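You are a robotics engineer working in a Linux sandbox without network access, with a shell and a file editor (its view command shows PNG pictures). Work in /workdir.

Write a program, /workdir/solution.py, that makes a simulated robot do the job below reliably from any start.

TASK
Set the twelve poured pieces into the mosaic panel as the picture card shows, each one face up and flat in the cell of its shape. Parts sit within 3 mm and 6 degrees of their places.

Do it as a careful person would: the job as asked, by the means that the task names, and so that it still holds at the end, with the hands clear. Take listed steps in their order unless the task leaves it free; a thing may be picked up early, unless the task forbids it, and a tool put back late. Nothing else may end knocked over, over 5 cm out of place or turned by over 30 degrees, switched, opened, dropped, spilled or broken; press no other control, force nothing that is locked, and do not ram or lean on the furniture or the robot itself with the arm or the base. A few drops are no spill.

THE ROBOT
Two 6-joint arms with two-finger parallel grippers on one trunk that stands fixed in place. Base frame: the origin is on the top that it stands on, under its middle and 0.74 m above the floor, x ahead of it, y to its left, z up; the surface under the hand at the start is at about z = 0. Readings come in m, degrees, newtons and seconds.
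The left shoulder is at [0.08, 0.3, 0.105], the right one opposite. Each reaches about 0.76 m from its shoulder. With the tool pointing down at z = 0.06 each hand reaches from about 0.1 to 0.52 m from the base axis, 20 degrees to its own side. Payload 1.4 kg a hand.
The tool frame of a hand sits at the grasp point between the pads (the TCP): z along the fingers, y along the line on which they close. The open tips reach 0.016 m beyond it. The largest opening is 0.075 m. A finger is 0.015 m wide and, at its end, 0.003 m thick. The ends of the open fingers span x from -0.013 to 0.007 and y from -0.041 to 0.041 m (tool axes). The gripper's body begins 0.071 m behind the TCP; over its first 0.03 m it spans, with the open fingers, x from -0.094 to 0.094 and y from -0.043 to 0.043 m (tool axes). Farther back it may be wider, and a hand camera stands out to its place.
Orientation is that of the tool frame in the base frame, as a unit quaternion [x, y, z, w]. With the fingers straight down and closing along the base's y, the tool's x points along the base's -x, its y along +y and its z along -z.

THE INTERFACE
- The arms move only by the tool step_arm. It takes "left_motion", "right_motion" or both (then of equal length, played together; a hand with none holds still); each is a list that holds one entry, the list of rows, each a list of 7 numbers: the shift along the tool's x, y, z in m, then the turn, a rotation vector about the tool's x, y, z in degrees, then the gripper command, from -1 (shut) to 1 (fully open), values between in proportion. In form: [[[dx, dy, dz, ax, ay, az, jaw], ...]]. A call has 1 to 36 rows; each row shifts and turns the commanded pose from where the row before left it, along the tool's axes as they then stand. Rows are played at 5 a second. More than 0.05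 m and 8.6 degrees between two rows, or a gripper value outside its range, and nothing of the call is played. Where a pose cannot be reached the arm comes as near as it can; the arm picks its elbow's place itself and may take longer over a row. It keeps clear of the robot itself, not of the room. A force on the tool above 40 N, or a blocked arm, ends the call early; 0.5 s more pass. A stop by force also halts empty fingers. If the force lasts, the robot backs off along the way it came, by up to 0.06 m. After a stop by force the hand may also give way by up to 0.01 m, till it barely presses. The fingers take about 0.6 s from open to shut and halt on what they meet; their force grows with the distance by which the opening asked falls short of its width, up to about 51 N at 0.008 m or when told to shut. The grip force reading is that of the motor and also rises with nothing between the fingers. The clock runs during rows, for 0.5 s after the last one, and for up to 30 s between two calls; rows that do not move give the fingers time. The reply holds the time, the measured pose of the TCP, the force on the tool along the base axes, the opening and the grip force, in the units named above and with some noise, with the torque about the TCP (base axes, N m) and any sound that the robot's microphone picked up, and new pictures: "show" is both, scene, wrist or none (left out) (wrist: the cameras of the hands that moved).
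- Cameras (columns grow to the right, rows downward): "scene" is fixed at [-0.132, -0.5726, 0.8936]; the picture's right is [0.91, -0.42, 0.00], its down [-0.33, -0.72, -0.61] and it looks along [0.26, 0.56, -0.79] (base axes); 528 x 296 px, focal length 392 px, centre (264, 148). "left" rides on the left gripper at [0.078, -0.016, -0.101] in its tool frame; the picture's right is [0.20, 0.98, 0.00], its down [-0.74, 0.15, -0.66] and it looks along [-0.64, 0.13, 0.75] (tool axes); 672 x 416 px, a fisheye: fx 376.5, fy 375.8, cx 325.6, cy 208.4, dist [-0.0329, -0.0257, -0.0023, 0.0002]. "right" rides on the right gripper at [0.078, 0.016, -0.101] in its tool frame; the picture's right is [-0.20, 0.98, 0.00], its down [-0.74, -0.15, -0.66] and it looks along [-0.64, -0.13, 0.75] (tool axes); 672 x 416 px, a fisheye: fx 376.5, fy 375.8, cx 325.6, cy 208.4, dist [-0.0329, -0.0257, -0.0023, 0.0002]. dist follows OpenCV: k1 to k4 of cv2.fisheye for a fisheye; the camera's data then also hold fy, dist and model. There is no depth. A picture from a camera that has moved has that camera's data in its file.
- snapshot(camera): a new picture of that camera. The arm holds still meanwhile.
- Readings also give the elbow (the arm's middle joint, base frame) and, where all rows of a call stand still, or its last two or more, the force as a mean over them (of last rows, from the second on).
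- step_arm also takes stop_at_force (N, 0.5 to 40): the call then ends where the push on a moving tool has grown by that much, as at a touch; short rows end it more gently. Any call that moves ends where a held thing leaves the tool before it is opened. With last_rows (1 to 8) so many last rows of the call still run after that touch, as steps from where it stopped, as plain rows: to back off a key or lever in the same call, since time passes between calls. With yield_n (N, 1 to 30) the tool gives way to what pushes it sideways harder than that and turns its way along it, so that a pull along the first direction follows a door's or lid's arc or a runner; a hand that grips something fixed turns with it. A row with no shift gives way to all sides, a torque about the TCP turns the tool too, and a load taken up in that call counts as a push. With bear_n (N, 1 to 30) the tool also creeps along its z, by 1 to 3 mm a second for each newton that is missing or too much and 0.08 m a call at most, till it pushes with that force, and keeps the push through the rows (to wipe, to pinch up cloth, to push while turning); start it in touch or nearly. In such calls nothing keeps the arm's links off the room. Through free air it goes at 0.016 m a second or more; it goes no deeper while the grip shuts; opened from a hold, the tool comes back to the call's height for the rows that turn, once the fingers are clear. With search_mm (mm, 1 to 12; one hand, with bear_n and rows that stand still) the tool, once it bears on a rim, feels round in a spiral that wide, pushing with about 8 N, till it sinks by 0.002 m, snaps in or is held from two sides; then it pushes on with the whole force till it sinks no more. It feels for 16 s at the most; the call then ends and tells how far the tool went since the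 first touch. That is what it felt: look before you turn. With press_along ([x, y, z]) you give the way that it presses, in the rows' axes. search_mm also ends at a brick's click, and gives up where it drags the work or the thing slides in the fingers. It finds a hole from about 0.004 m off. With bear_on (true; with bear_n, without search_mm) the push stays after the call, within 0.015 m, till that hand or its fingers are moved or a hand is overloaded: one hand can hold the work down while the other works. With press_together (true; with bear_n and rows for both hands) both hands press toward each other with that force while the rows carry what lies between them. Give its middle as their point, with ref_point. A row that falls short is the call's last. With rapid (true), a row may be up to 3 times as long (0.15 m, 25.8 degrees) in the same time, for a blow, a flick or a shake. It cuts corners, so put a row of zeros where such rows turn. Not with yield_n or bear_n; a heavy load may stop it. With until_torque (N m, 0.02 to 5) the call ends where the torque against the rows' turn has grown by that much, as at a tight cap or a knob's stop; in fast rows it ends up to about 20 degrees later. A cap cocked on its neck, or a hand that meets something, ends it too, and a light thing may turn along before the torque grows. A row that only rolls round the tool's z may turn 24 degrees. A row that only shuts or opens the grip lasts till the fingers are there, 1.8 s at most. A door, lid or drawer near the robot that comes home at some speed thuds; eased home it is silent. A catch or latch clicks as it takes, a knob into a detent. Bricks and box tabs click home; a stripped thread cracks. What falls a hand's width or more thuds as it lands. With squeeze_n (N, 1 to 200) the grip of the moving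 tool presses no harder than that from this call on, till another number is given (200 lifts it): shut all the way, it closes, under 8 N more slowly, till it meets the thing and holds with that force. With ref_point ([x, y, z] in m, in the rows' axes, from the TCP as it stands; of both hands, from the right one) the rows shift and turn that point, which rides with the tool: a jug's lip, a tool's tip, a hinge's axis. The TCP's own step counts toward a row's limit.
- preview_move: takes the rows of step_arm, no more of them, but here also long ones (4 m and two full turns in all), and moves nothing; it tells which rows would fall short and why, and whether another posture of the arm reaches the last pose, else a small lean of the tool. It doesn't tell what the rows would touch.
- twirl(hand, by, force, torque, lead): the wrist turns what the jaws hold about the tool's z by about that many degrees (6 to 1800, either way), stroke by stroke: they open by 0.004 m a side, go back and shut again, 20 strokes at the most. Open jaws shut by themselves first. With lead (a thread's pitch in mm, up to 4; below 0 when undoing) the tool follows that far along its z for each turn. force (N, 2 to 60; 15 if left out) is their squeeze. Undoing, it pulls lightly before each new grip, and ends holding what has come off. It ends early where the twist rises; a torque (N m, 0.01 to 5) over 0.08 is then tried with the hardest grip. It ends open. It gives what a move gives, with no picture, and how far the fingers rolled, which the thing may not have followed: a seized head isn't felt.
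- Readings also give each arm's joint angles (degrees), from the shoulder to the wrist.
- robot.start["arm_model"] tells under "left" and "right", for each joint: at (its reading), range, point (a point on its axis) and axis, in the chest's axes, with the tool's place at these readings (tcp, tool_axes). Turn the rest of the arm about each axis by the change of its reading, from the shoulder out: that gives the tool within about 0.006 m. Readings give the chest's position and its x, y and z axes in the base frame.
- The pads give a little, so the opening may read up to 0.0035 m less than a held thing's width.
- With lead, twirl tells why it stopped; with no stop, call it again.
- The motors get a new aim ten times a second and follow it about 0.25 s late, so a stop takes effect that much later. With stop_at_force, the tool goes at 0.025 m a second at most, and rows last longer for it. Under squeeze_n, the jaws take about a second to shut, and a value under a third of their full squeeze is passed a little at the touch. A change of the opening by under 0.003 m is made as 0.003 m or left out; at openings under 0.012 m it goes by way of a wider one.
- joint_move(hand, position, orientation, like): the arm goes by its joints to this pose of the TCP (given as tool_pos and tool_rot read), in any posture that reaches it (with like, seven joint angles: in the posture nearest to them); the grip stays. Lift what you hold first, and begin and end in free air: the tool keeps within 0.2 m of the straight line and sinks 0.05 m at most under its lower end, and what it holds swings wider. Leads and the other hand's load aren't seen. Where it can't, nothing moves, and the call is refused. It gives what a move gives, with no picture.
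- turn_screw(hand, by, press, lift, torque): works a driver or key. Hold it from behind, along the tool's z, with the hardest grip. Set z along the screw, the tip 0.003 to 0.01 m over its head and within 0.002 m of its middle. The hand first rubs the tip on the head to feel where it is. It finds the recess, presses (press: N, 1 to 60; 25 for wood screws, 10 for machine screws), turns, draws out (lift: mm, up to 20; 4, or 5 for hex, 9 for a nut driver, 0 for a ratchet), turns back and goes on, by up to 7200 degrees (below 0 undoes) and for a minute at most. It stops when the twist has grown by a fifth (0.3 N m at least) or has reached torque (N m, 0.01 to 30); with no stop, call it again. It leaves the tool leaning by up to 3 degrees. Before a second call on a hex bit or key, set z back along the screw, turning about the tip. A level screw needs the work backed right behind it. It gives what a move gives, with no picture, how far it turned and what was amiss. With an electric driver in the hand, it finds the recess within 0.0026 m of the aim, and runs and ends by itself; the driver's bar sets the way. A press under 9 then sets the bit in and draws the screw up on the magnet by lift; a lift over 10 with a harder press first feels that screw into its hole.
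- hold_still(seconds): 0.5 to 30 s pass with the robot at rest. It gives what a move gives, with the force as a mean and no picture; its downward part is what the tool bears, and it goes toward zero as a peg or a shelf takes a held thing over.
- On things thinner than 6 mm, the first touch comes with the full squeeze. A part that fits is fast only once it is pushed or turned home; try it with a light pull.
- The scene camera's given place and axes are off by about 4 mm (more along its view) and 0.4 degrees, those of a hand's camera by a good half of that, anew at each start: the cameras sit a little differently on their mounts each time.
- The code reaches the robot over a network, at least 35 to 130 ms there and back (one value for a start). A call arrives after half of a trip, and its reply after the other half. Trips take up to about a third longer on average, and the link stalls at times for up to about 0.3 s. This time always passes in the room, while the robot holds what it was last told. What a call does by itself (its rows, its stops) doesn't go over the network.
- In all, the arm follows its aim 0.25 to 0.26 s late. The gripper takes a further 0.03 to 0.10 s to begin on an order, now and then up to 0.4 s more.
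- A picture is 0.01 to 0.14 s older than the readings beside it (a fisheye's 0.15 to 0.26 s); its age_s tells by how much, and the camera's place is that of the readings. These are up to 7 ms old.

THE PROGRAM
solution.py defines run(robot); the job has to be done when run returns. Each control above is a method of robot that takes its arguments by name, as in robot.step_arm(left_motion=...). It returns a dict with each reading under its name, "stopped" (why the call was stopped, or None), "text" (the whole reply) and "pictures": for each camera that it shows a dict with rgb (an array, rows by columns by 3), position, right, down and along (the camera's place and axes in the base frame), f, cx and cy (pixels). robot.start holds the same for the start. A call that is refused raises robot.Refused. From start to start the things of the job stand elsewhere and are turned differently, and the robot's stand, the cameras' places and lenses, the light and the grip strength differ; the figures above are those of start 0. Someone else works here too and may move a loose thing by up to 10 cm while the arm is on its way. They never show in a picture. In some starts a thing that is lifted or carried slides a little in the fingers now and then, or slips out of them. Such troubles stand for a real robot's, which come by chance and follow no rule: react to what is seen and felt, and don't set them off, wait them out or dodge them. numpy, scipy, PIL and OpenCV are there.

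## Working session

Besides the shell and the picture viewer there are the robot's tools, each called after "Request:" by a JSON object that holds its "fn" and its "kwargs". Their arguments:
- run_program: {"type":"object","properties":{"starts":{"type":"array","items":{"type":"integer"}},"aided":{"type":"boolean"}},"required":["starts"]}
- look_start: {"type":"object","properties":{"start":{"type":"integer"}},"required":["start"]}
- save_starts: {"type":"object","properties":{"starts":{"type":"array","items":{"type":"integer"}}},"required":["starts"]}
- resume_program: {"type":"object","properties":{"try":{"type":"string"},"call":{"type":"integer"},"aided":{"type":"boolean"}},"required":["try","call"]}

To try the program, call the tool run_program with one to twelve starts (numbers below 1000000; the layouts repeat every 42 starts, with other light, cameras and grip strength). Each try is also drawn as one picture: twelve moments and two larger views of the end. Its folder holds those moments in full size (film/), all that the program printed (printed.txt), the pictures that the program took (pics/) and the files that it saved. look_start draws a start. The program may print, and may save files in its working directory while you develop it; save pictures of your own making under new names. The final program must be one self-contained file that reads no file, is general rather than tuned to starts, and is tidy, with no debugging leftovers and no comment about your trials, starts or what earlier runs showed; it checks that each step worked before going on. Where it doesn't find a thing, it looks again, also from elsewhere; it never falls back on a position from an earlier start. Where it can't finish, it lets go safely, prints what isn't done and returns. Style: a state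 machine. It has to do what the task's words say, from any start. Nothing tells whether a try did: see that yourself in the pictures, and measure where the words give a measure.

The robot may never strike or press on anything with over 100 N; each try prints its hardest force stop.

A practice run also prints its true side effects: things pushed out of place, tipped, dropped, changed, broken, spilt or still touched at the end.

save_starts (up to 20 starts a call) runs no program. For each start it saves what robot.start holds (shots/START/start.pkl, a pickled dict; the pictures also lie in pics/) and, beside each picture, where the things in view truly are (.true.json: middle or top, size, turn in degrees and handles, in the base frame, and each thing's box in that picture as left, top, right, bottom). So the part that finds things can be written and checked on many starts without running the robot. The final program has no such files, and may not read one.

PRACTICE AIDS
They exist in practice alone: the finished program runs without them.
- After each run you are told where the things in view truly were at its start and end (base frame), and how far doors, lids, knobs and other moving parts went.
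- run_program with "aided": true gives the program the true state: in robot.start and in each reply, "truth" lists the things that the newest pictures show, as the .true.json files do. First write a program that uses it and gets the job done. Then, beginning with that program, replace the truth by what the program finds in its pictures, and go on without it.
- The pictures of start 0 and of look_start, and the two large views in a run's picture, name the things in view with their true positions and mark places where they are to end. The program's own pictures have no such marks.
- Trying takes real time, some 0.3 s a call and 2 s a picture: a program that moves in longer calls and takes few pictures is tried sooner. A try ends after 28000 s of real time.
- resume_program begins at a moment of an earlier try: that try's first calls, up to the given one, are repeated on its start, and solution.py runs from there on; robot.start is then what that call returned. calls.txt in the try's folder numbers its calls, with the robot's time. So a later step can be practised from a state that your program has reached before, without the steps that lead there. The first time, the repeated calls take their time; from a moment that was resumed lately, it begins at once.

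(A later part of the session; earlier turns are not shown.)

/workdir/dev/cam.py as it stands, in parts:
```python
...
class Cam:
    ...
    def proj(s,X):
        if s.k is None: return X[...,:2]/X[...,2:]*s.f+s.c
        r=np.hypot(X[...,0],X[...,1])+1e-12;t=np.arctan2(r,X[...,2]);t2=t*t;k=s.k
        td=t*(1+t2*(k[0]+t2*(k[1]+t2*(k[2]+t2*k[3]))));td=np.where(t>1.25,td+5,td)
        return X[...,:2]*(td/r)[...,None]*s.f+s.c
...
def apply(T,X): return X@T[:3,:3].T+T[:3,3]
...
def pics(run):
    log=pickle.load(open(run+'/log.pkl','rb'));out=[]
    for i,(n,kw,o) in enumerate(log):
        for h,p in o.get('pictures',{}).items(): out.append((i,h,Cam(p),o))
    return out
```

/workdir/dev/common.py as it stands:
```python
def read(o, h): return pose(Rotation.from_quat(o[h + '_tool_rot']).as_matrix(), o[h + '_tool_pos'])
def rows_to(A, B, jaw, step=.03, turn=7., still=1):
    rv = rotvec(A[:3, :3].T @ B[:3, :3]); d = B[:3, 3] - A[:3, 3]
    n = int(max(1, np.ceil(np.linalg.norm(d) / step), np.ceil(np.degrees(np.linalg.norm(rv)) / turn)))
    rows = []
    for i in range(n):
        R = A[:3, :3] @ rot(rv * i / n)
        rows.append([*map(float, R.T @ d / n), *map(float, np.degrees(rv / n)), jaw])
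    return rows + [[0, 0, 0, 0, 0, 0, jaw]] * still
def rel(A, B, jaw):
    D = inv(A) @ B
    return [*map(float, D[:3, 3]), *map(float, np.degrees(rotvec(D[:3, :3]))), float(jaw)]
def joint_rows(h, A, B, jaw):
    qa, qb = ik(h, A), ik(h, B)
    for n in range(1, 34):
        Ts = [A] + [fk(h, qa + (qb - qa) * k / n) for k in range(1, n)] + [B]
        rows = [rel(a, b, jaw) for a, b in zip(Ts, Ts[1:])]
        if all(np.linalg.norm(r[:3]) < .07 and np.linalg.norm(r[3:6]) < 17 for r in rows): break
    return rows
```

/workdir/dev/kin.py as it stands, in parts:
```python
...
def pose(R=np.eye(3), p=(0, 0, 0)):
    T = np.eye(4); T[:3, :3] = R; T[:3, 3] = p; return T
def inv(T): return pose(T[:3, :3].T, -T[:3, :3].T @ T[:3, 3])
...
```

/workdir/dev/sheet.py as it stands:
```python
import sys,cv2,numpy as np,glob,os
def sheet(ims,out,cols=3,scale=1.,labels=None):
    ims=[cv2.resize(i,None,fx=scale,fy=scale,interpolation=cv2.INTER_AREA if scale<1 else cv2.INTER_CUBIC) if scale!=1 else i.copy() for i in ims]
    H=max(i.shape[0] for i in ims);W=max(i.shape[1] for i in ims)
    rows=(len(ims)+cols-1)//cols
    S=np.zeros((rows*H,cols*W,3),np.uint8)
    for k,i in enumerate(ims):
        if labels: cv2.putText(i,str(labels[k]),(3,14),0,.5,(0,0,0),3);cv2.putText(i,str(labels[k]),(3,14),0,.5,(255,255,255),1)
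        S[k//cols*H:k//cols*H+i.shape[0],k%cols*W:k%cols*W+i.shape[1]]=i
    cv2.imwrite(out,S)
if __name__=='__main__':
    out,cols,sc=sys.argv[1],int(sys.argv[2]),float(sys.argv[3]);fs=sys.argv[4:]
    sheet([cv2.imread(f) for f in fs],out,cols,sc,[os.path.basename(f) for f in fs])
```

View /tmp/008_start21.png

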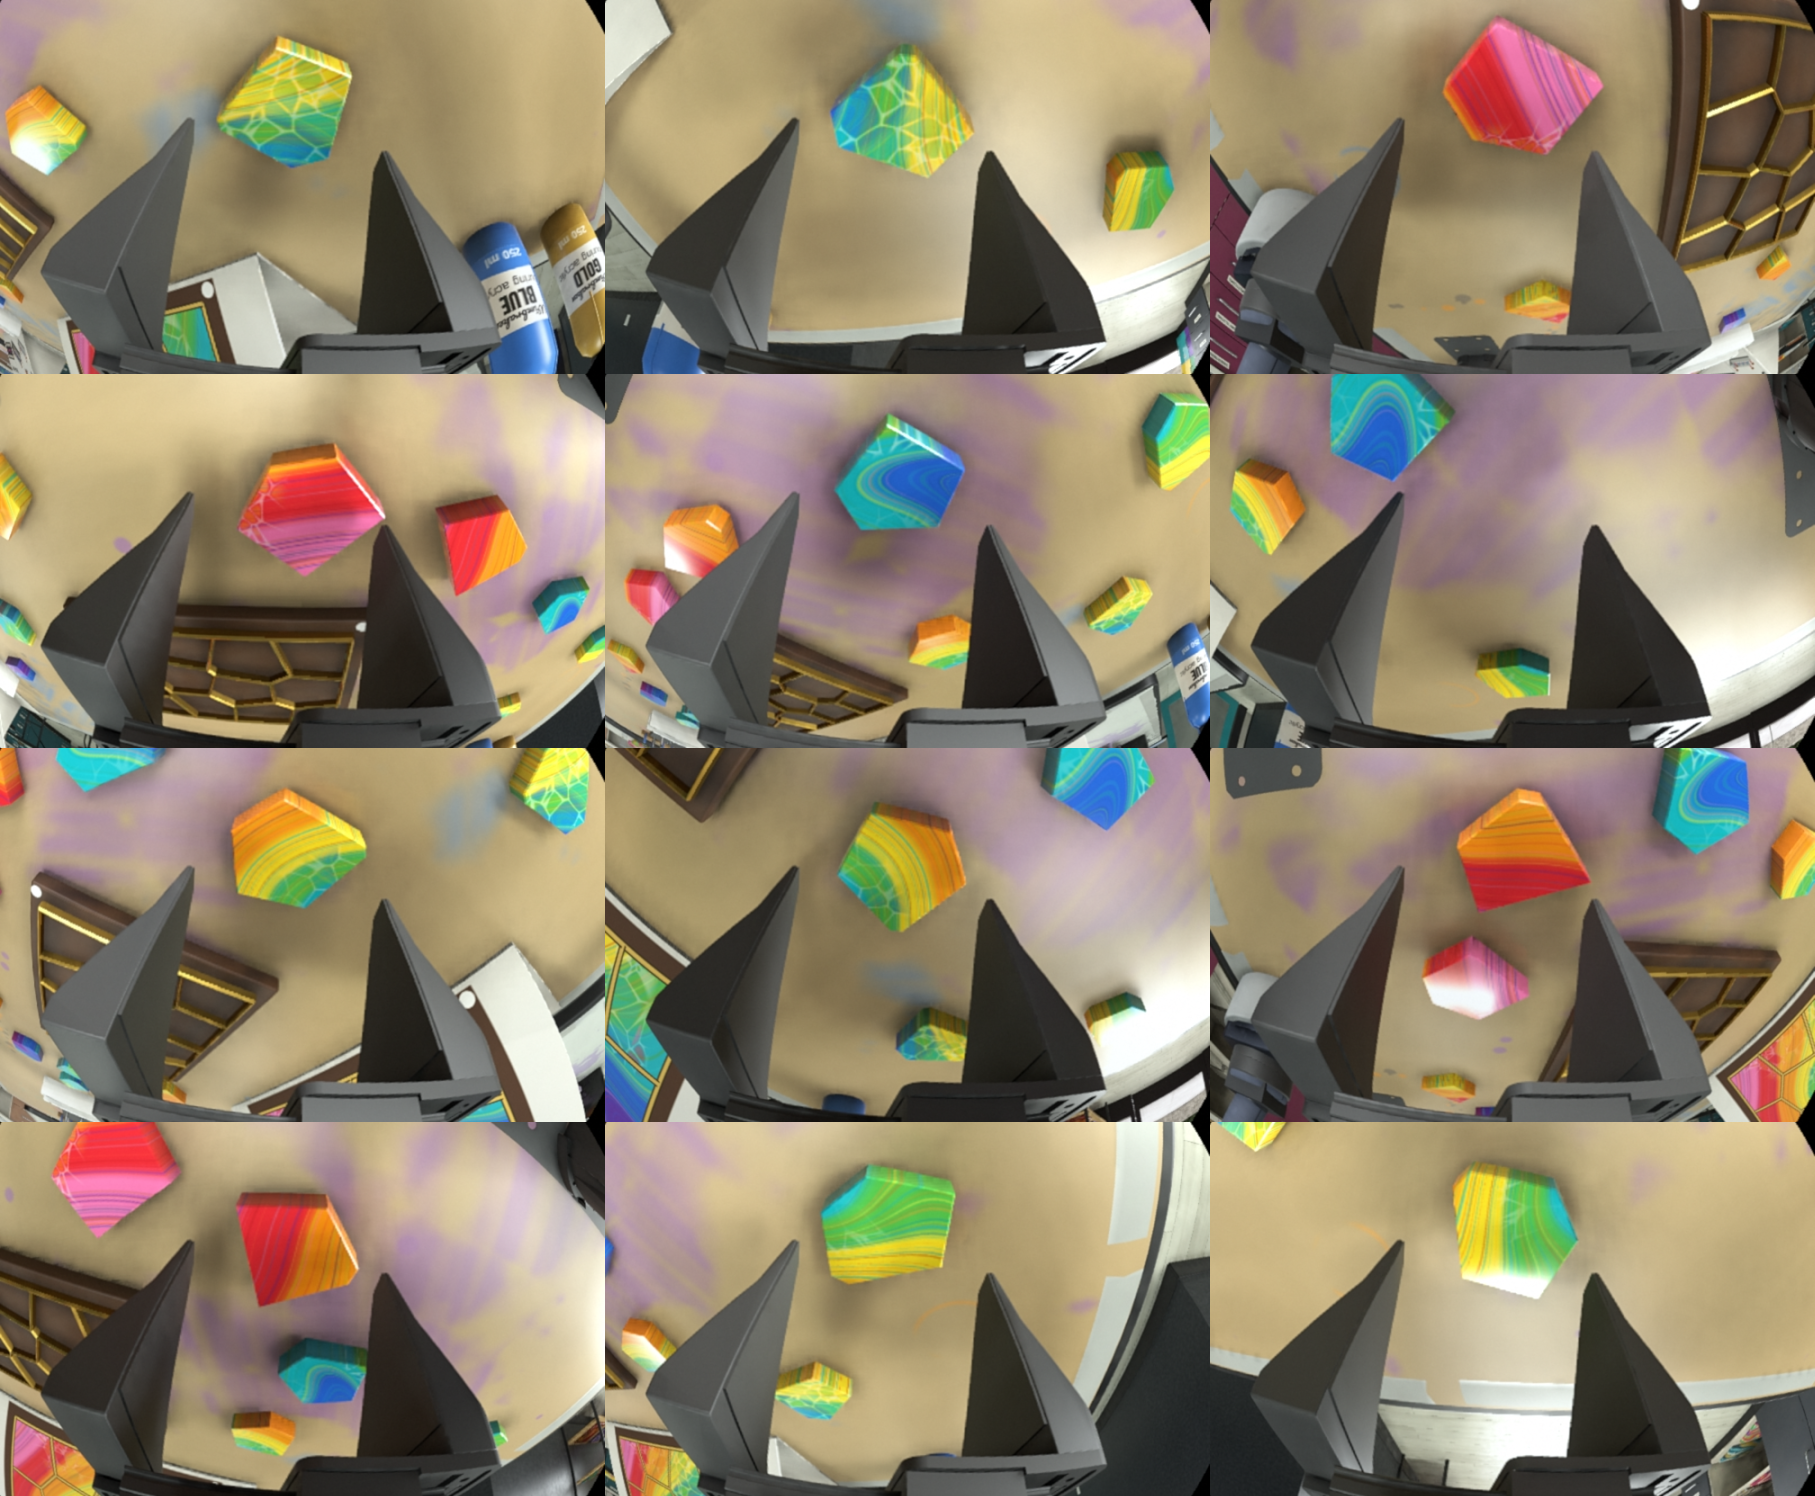

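View /tmp/a.png

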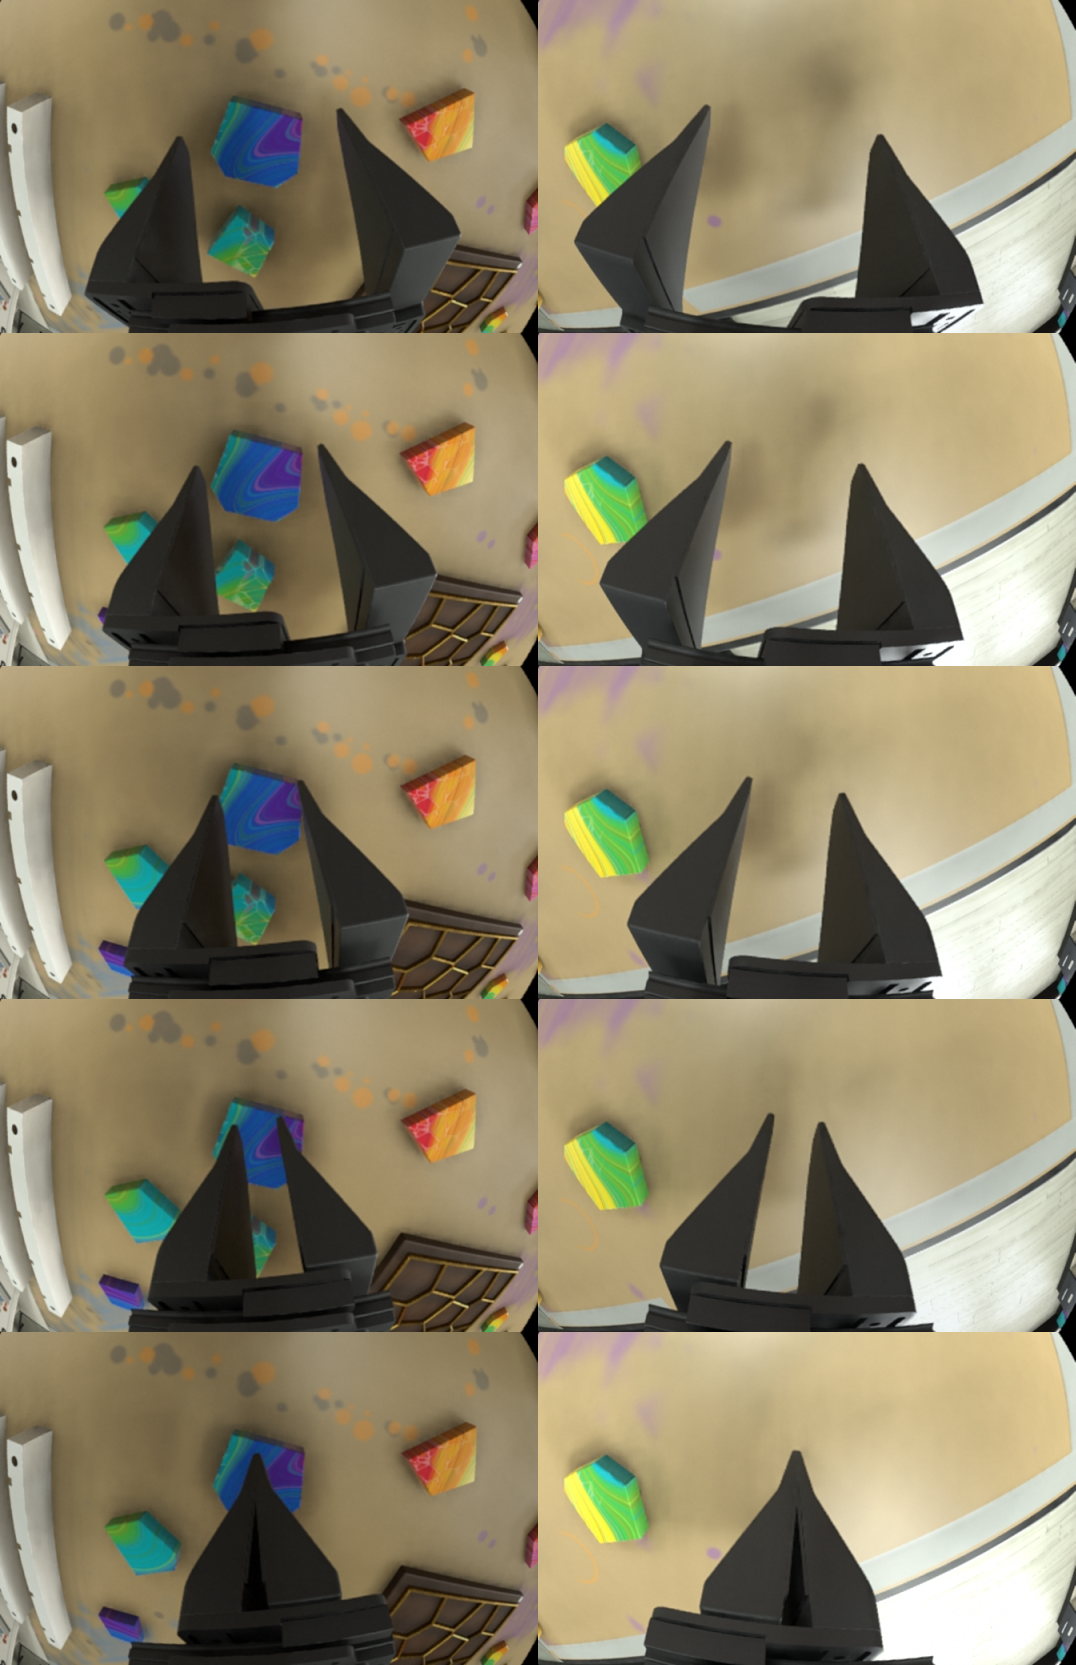

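```bash
cd /workdir/dev; cat > t.py <<'E'
from cam import *
from sheet import sheet
P=pics('../runs/008_start21')
J=[p for p in P if p[3].get('tag')=='piece' and p[1]=='left']
im=J[0][2].rgb[...,::-1]
g=lambda a:(255*(a/255.)**.7).astype(np.uint8)
a=cv2.resize(g(im[110:260,130:280]),None,fx=5,fy=5,interpolation=cv2.INTER_CUBIC)
b=cv2.resize(g(im[150:300,370:520]),None,fx=5,fy=5,interpolation=cv2.INTER_CUBIC)
c=cv2.resize(im[30:200,230:400],None,fx=4.4,fy=4.4,interpolation=cv2.INTER_CUBIC)
d=cv2.resize(J[3][2].rgb[...,::-1][65:235,260:430],None,fx=4.4,fy=4.4,interpolation=cv2.INTER_CUBIC)
sheet([a,b,c,d],'/tmp/a.png',2)
o=J[0][3];print(o['truth'][:3],o['text'][:1500])
from common import *
for r in ('008_start21','008_start6','004_start0'):
  for h in ('left','right'):
    Ts=[inv(pose(Rotation.from_quat(p[3][h+'_tool_rot']).as_matrix(),p[3][h+'_tool_pos']))@p[2].T for p in pics('../runs/'+r) if p[1]==h and h+'_tool_rot' in p[3]]
    if Ts: print(r,h,np.round(np.mean(Ts,0)[:3],4).tolist(),np.std(Ts,0).max())
E
sed -i '1i from kin import *' common.py; python t.py
```

```text
[{'name': 'mosaic panel', 'centre': [0.339, 0.013, 0.011], 'size': [0.224, 0.174, 0.021], 'yaw': -88.0, 'tilt': 0, 'foot_top_z': [0.0, 0.021]}, {'name': 'poured mosaic piece', 'centre': [0.305, -0.217, 0.008], 'size': [0.046, 0.048, 0.016], 'yaw': 76.0, 'tilt': 0, 'foot_top_z': [0.0, 0.016]}, {'name': 'poured mosaic piece', 'centre': [0.447, 0.338, 0.008], 'size': [0.056, 0.056, 0.016], 'yaw': -146.0, 'tilt': 0, 'foot_top_z': [0.0, 0.016]}] time_s: 23.3
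left_tool_pos: [0.4486, 0.3376, 0.0512]
left_tool_rot: [0.39, 0.921, -0.001, 0.002]
left_ft_force: [0.0, 0.0, 1.1]
left_mean force: [0.64, -0.3, 0.13]
left_torque: [0.0, 0.0, 0.01]
left_opening: 0.0751
left_grip_force: 0.0
left_joint angles: [-0.9, 34.2, 0.0, 76.7, 68.9, 89.9, -46.8]
left_elbow: [0.2279, 0.303, 0.323]
right_tool_pos: [0.2313, -0.3633, 0.1609]
right_tool_rot: [0.174, 0.985, -0.004, 0.003]
right_ft_force: [0.5, 1.2, -1.0]
right_mean force: [0.33, 0.08, -0.33]
right_torque: [-0.02, -0.04, -0.04]
right_opening: 0.0751
right_grip_force: 0.0
right_joint angles: [-19.9, -9.7, 0.0, 105.2, 84.1, 90.4, 0.1]
right_elbow: [0.0371, -0.2922, 0.365]
left joints allow a turn about the tool's z of: [70.0, -170.0]
chest position: [0.0001, 0.0, 0.1049]
chest axes: [[1.0, 0.0, 0.0], [0.0, 1.0, 0.0], [0.0, 0.0, 1.0]]
008_start21 left [[0.2038, -0.7382, -0.6431, 0.0784], [0.979, 0.1536, 0.134, -0.0159], [-0.0001, -0.6569, 0.754, -0.1011]] 0.0013296253169702529
008_start21 right [[-0.2016, -0.7384, -0.6435, 0.077], [0.9795, -0.1521, -0.1324, 0.0161], [-0.0001, -0.657, 0.7539, -0.0993]] 0.0010511697115782512
008_start6 left [[0.2041, -0.7384, -0.6428, 0.0785], [0.979, 0.1544, 0.1334, -0.0164], [0.0007, -0.6565, 0.7544, -0.101]] 0.0010020194644476924
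008_start6 right [[-0.2017, -0.7389, -0.6429, 0.0783], [0.9794, -0.1514, -0.1333, 0.017], [0.0011, -0.6566, 0.7543, -0.0992]] 0.0010449724797612894
004_start0 left [[0.2026, -0.7385, -0.6431, 0.0779], [0.9793, 0.1516, 0.1344, -0.0167], [-0.0018, -0.657, 0.7539, -0.1012]] 0.000810896144593528
004_start0 right [[-0.204, -0.7377, -0.6436, 0.0797], [0.979, -0.1542, -0.1335, 0.0167], [-0.0008, -0.6573, 0.7537, -0.0989]] 0.0
```

View /tmp/a.png

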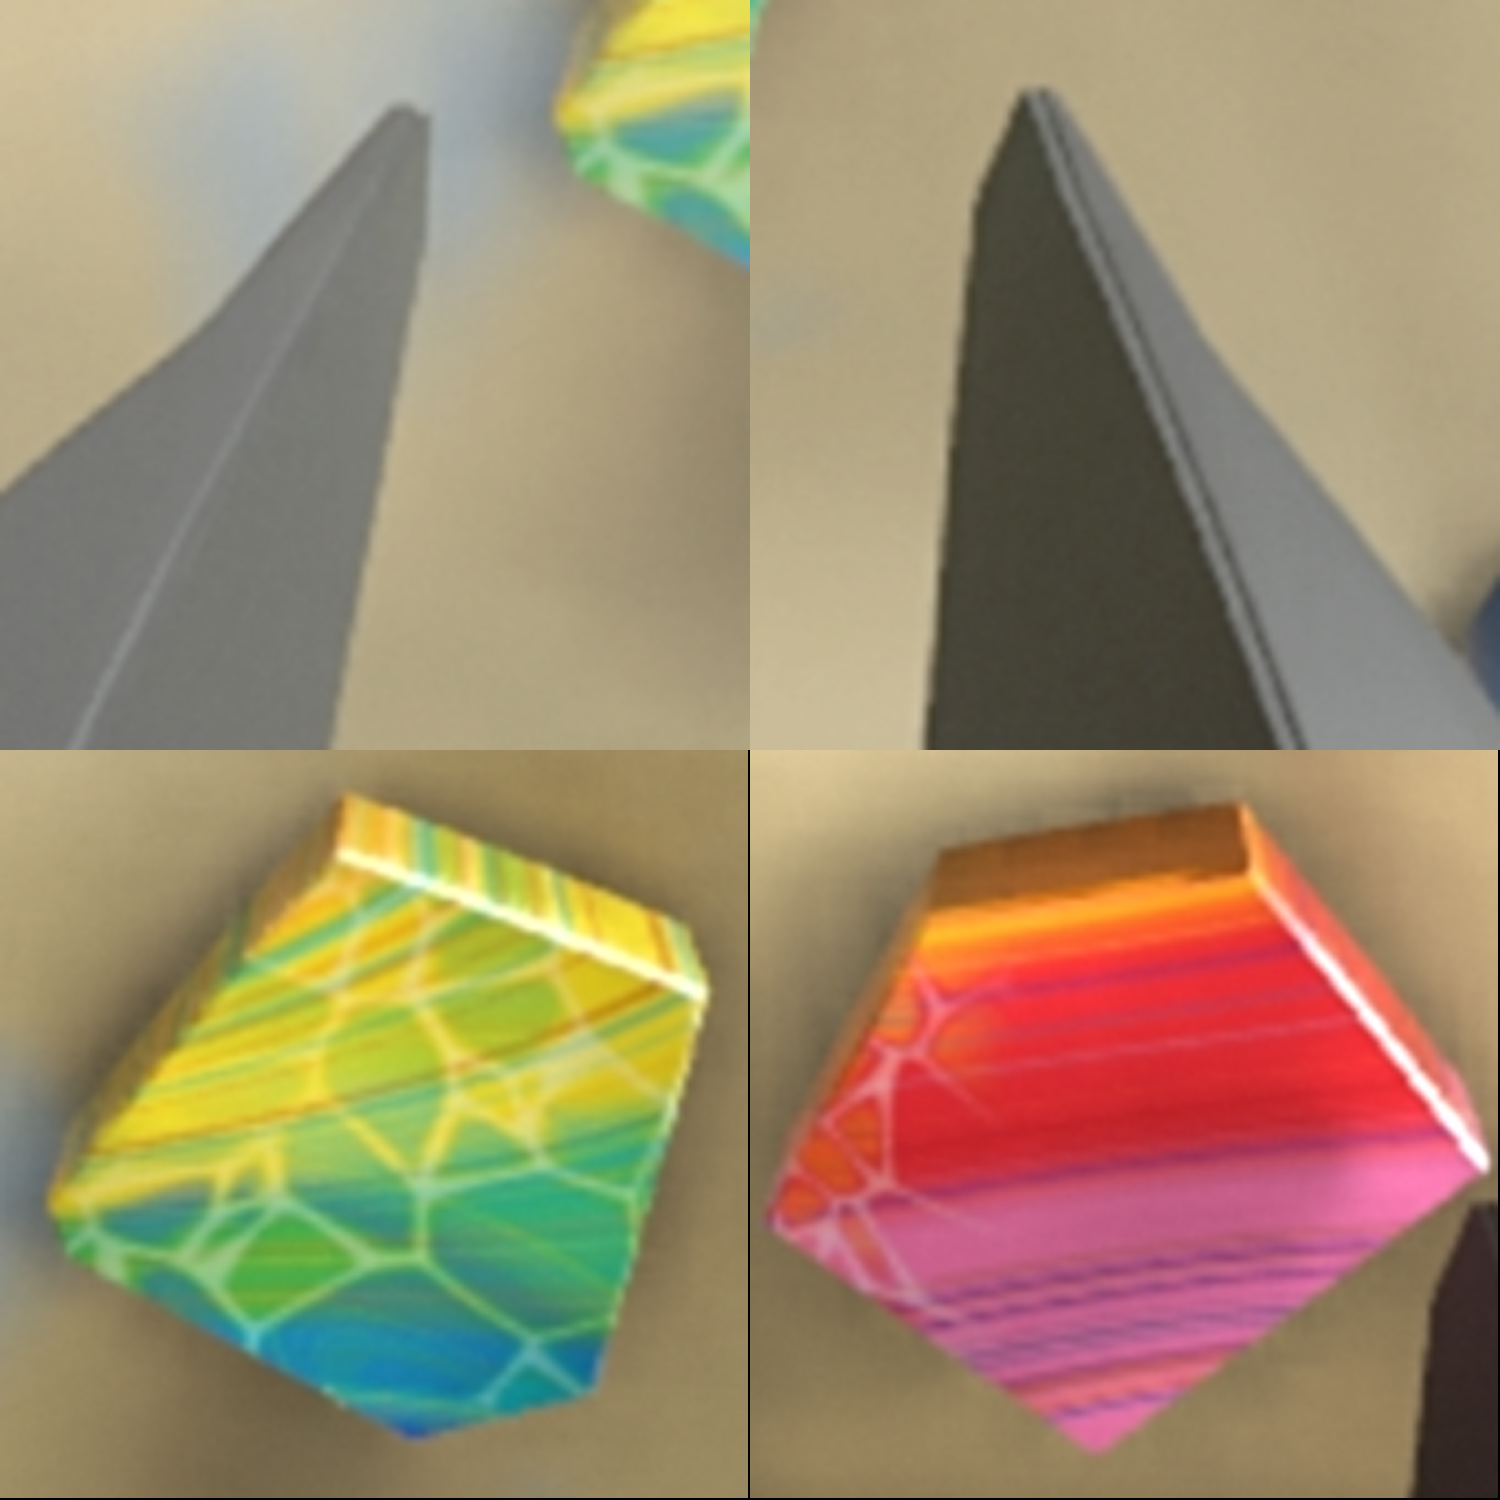

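```bash
mkdir -p /workdir/src; cd /workdir/src; cat > a_geometry.py <<'E'
"""Sets the twelve poured pieces into the mosaic panel.

The hand cameras find the panel, the card and the pieces. Each piece is taken by its upper
rim, steered over its cell by sight, let in and looked at again. Lengths are in metres and
angles in radians unless a name says otherwise; poses are 4 x 4 matrices.
"""
import itertools

import cv2
import numpy as np
from scipy.spatial.transform import Rotation

cv2.setNumThreads(1)
MM = 0.001
DEG = np.pi / 180


# ---------------------------------------------------------------- poses

def turn(vector):
    return cv2.Rodrigues(np.asarray(vector, float))[0]


def turn_vector(matrix):
    return Rotation.from_matrix(matrix).as_rotvec()


def about_x(a):
    return np.array([[1, 0, 0], [0, np.cos(a), -np.sin(a)], [0, np.sin(a), np.cos(a)]])


def about_y(a):
    return np.array([[np.cos(a), 0, np.sin(a)], [0, 1, 0], [-np.sin(a), 0, np.cos(a)]])


def about_z(a):
    return np.array([[np.cos(a), -np.sin(a), 0], [np.sin(a), np.cos(a), 0], [0, 0, 1]])


def pose(rotation=np.eye(3), position=(0, 0, 0)):
    result = np.eye(4)
    result[:3, :3], result[:3, 3] = rotation, position
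    return result


def shift(x=0.0, y=0.0, z=0.0):
    return pose(position=(x, y, z))


def lying(x, y, yaw, z=0.0):
    """The pose of a thing that lies level."""
    return pose(about_z(yaw), (x, y, z))


def inverse(p):
    return pose(p[:3, :3].T, -p[:3, :3].T @ p[:3, 3])


def moved(p, points):
    return points @ p[:3, :3].T + p[:3, 3]


def nudged(p, step):
    """A pose after a step (shift, then rotation vector) along its own axes."""
    return p @ pose(turn(step[3:]), step[:3])


def step_between(a, b):
    d = inverse(a) @ b
    return np.r_[d[:3, 3], turn_vector(d[:3, :3])]


def yaw_of(p):
    return np.arctan2(p[1, 0] - p[0, 1], p[0, 0] + p[1, 1])


def tilt_of(p):
    return np.arccos(np.clip(p[2, 2], -1, 1))


def levelled(p, z=0.0):
    return lying(p[0, 3], p[1, 3], yaw_of(p), z)


def length(vectors):
    return np.linalg.norm(vectors, axis=-1)


def unit(vectors):
    return vectors / (length(vectors)[..., None] + 1e-12)


def at_height(points, z):
    return np.concatenate([points, np.full(points.shape[:-1] + (1,), z)], axis=-1)


def spread(a, b, gap, trim=0.0):
    """Evenly spaced points from a to b, leaving out a length at either end."""
    span = length(b - a)
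    count = max(1, int((span - 2 * trim) / gap) + 1)
    part = np.linspace(trim, span - trim, count) / span if count > 1 else np.array([0.5])
    return a + (b - a) * part[:, None]


class Polygon:
    """A convex outline with its corners listed anticlockwise; side i starts at corner i."""

    def __init__(self, corners):
        self.corners = np.array(corners, float)
        self.ends = np.roll(self.corners, -1, axis=0)
        along = unit(self.ends - self.corners)
        self.normals = np.c_[along[:, 1], -along[:, 0]]
        self.offsets = (self.normals * self.corners).sum(1)

    def outside(self, points):
        """How far points lie beyond the outline; below zero within it."""
        return (points[..., :2] @ self.normals.T - self.offsets).max(-1)

    def inset(self, by):
        pairs = [[i - 1, i] for i in range(len(self.corners))]
        return Polygon([np.linalg.solve(self.normals[p], self.offsets[p] - by) for p in pairs])

    def middle(self):
        weights = self.corners[:, 0] * self.ends[:, 1] - self.corners[:, 1] * self.ends[:, 0]
        return weights @ (self.corners + self.ends) / (3 * weights.sum())

    def rim(self, gap):
        return np.concatenate([spread(a, b, gap) for a, b in zip(self.corners, self.ends)])


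def rectangle(x, y):
    return Polygon([(-x, -y), (x, -y), (x, y), (-x, y)])

E
cd ../dev; cat > fing.py <<'E'
from cam import *
from sheet import sheet
from scipy.optimize import least_squares
from scipy.ndimage import map_coordinates, gaussian_filter1d
from common import read
np.set_printoptions(precision=2,suppress=True,linewidth=160)
# finger outline: chain of vertices (x, y beyond pad, z)
V0=np.array([[-.047,0,-.02],[-.011,0,.016],[.004,0,.016],[.004,.003,.016],[.005,.011,-.012],[.007,.033,-.04]])
data=[]
for r in ('008_start21','008_start6'):
    for i,h,c,o in pics('../runs/'+r):
        if o.get('tag')=='jaw' and o[h+'_opening']>.01: data.append((r+h,h,c,o[h+'_opening'],inv(read(o,h))@c.T))
for s in list(range(44)):
    o=pickle.load(open(f'../shots/{s}/start.pkl','rb'))
    for h in ('left','right'):
        c=Cam(o['pictures'][h]);data.append((f's{s}{h}',h,c,o[h+'_opening'],inv(read(o,h))@c.T))
keys=sorted({d[0] for d in data})
Tm={k:np.mean([d[4] for d in data if d[0]==k],0) for k in keys}
for h in ('left','right'):
    A=np.array([Tm[k] for k in keys if k.endswith(h)]);print(h,A.mean(0)[:3].round(4).tolist(),A.std(0)[:3,3]*1000,A.std(0)[:3,:3].max())
print([d[3] for d in data[:20]])
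if __name__=='__main__':
    ims=[]
    for k,h,c,op,T in data[:8]:
        im=cv2.resize((255*(c.rgb[...,::-1]/255.)**.6).astype(np.uint8),None,fx=2,fy=2)
        for sg in (1,-1):
            V=(V0+[0,op/2,0])*[1,sg,1]
            for a,b in zip(V,V[1:]):
                for q in c.proj(apply(inv(T),a+(b-a)*np.linspace(0,1,15)[:,None])): cv2.circle(im,tuple((q*2+.5).round().astype(int).tolist()),1,(0,0,255),-1)
        ims.append(im[200:,100:1200])
    sheet([ims[i] for i in (0,1,6,7)],'/tmp/a.png',2,.8)
E
python fing.py
```

```text
left [[0.2027, -0.7384, -0.6432, 0.0783], [0.9792, 0.1527, 0.1333, -0.0161], [-0.0002, -0.6568, 0.754, -0.1011]] [0.36 0.43 0.17] 0.0012392482675949983
right [[-0.2028, -0.7382, -0.6433, 0.078], [0.9792, -0.1527, -0.1335, 0.0163], [0.0003, -0.657, 0.7538, -0.0992]] [1.05 0.82 0.26] 0.0013507171888659485
[0.0745, 0.0751, 0.0564, 0.0559, 0.0375, 0.0381, 0.0186, 0.0189, 0.0749, 0.0749, 0.0558, 0.0561, 0.038, 0.038, 0.0188, 0.0191, 0.075, 0.075, 0.075, 0.075]
```

View /tmp/a.png

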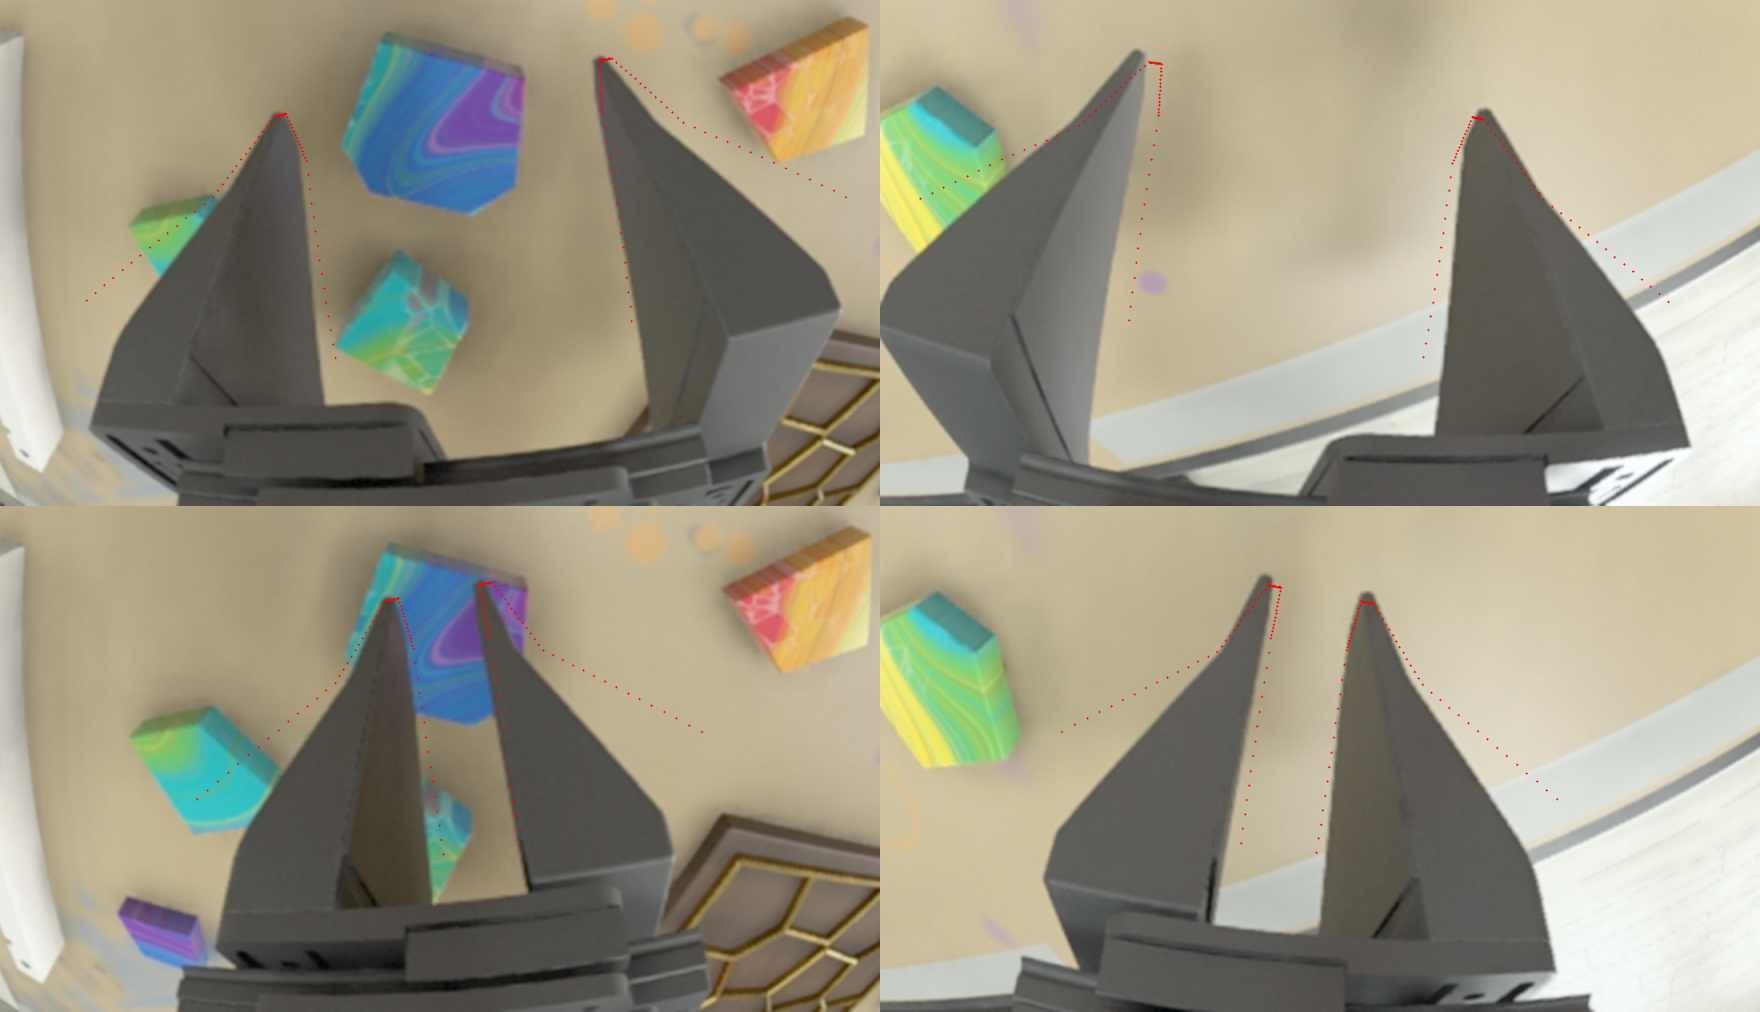

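```bash
cd /workdir/dev; cat > t.py <<'E'
from cam import *
from sheet import sheet
np.set_printoptions(precision=2,suppress=True,linewidth=160)
def chroma(rgb):
    L=np.log(cv2.GaussianBlur(rgb.astype(np.float32),(0,0),1)+8)
    return L[...,0]-L[...,1],L[...,1]-L[...,2],L.mean(-1)
def mode(rgb):
    a,b,l=[x[:250:3,100:570:3].ravel() for x in chroma(rgb)]
    m=np.array([.12,.3])
    for s in (.15,.1,.07,.05,.03,.03):
        w=np.exp(-((a-m[0])**2+(b-m[1])**2)/2/s/s)*(l>4.3);m=np.array([w@a,w@b])/w.sum()
    return m,np.exp(w@l/w.sum()),w.mean()
for r in ('008_start21','008_start6'):
    for h in ('left','right'):
        M=[mode(p[2].rgb) for p in pics('../runs/'+r) if p[1]==h];print(r,h);print(np.array([[*m[0],m[1]] for m in M]).T)
M=[];ims=[]
for s in range(44):
    o=pickle.load(open(f'../shots/{s}/start.pkl','rb'))
    for h in ('left','right'):
        m=mode(o['pictures'][h]['rgb']);M.append([*m[0],m[1]]);ims.append(o['pictures'][h]['rgb'][...,::-1])
M=np.array(M);print(M.min(0),np.median(M,0),M.max(0),M.std(0))
sheet(ims[:48],'/tmp/a.png',6,.48)
E
python t.py
```

```text
008_start21 left
[[  0.1    0.1    0.08   0.1   -0.02   0.09   0.09   0.09   0.09   0.09   0.11   0.1    0.11   0.11   0.11   0.07   0.12   0.11   0.12   0.11   0.1    0.1 ]
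 [  0.3    0.29   0.24   0.29   0.09   0.28   0.28   0.28   0.28   0.28   0.31   0.29   0.29   0.29   0.23   0.12   0.32   0.31   0.22   0.24   0.31   0.29]
 [156.52 166.91 175.35 169.43 230.   152.11 162.99 162.61 154.08 179.77 141.13 159.7  133.   161.52 162.18 186.07 139.6  126.83 139.71 161.98 156.43 167.65]]
008_start21 right
[[  0.12   0.11   0.1    0.12   0.1    0.12   0.12   0.12   0.12   0.12   0.12   0.12   0.13   0.12   0.12   0.11   0.12   0.12   0.12   0.13   0.14   0.13]
 [  0.32   0.29   0.29   0.31   0.26   0.31   0.31   0.31   0.31   0.32   0.32   0.29   0.33   0.3    0.32   0.3    0.31   0.3    0.32   0.32   0.32   0.31]
 [125.71 133.76 146.84 133.29 144.55 117.15 126.13 124.5  123.94 111.49 114.77 108.99 115.97 122.17 115.05 122.26 131.05 108.22 109.62 106.93 119.94 109.44]]
008_start6 left
[[  0.15   0.14   0.13   0.15   0.01   0.15   0.15   0.15   0.15   0.15   0.15   0.15   0.16   0.15   0.18   0.19   0.15   0.15   0.15   0.15   0.15   0.15]
 [  0.28   0.28   0.23   0.28   0.06   0.27   0.27   0.27   0.27   0.27   0.28   0.28   0.27   0.27   0.09   0.04   0.27   0.29   0.22   0.26   0.28   0.28]
 [133.29 151.94 160.27 139.19 198.08 129.76 125.34 129.19 130.39 127.01 113.24 120.78 116.86 134.34 137.18 141.37 128.43 139.16 116.02 152.04 104.45 130.05]]
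008_start6 right
[[  0.17   0.15   0.15   0.16   0.15   0.17   0.16   0.16   0.16   0.16   0.17   0.17   0.17   0.17   0.18   0.17]
 [  0.3    0.28   0.27   0.29   0.25   0.29   0.29   0.29   0.29   0.29   0.29   0.28   0.3    0.3    0.29   0.3 ]
 [131.07 157.94 159.93 148.21 160.49 145.53 144.45 138.11 152.08 154.55 132.66 130.02 123.04 127.26 107.54 124.78]]
[ 0.04  0.16 93.25] [  0.14   0.29 123.07] [  0.26   0.42 161.29] [ 0.03  0.04 14.57]
```

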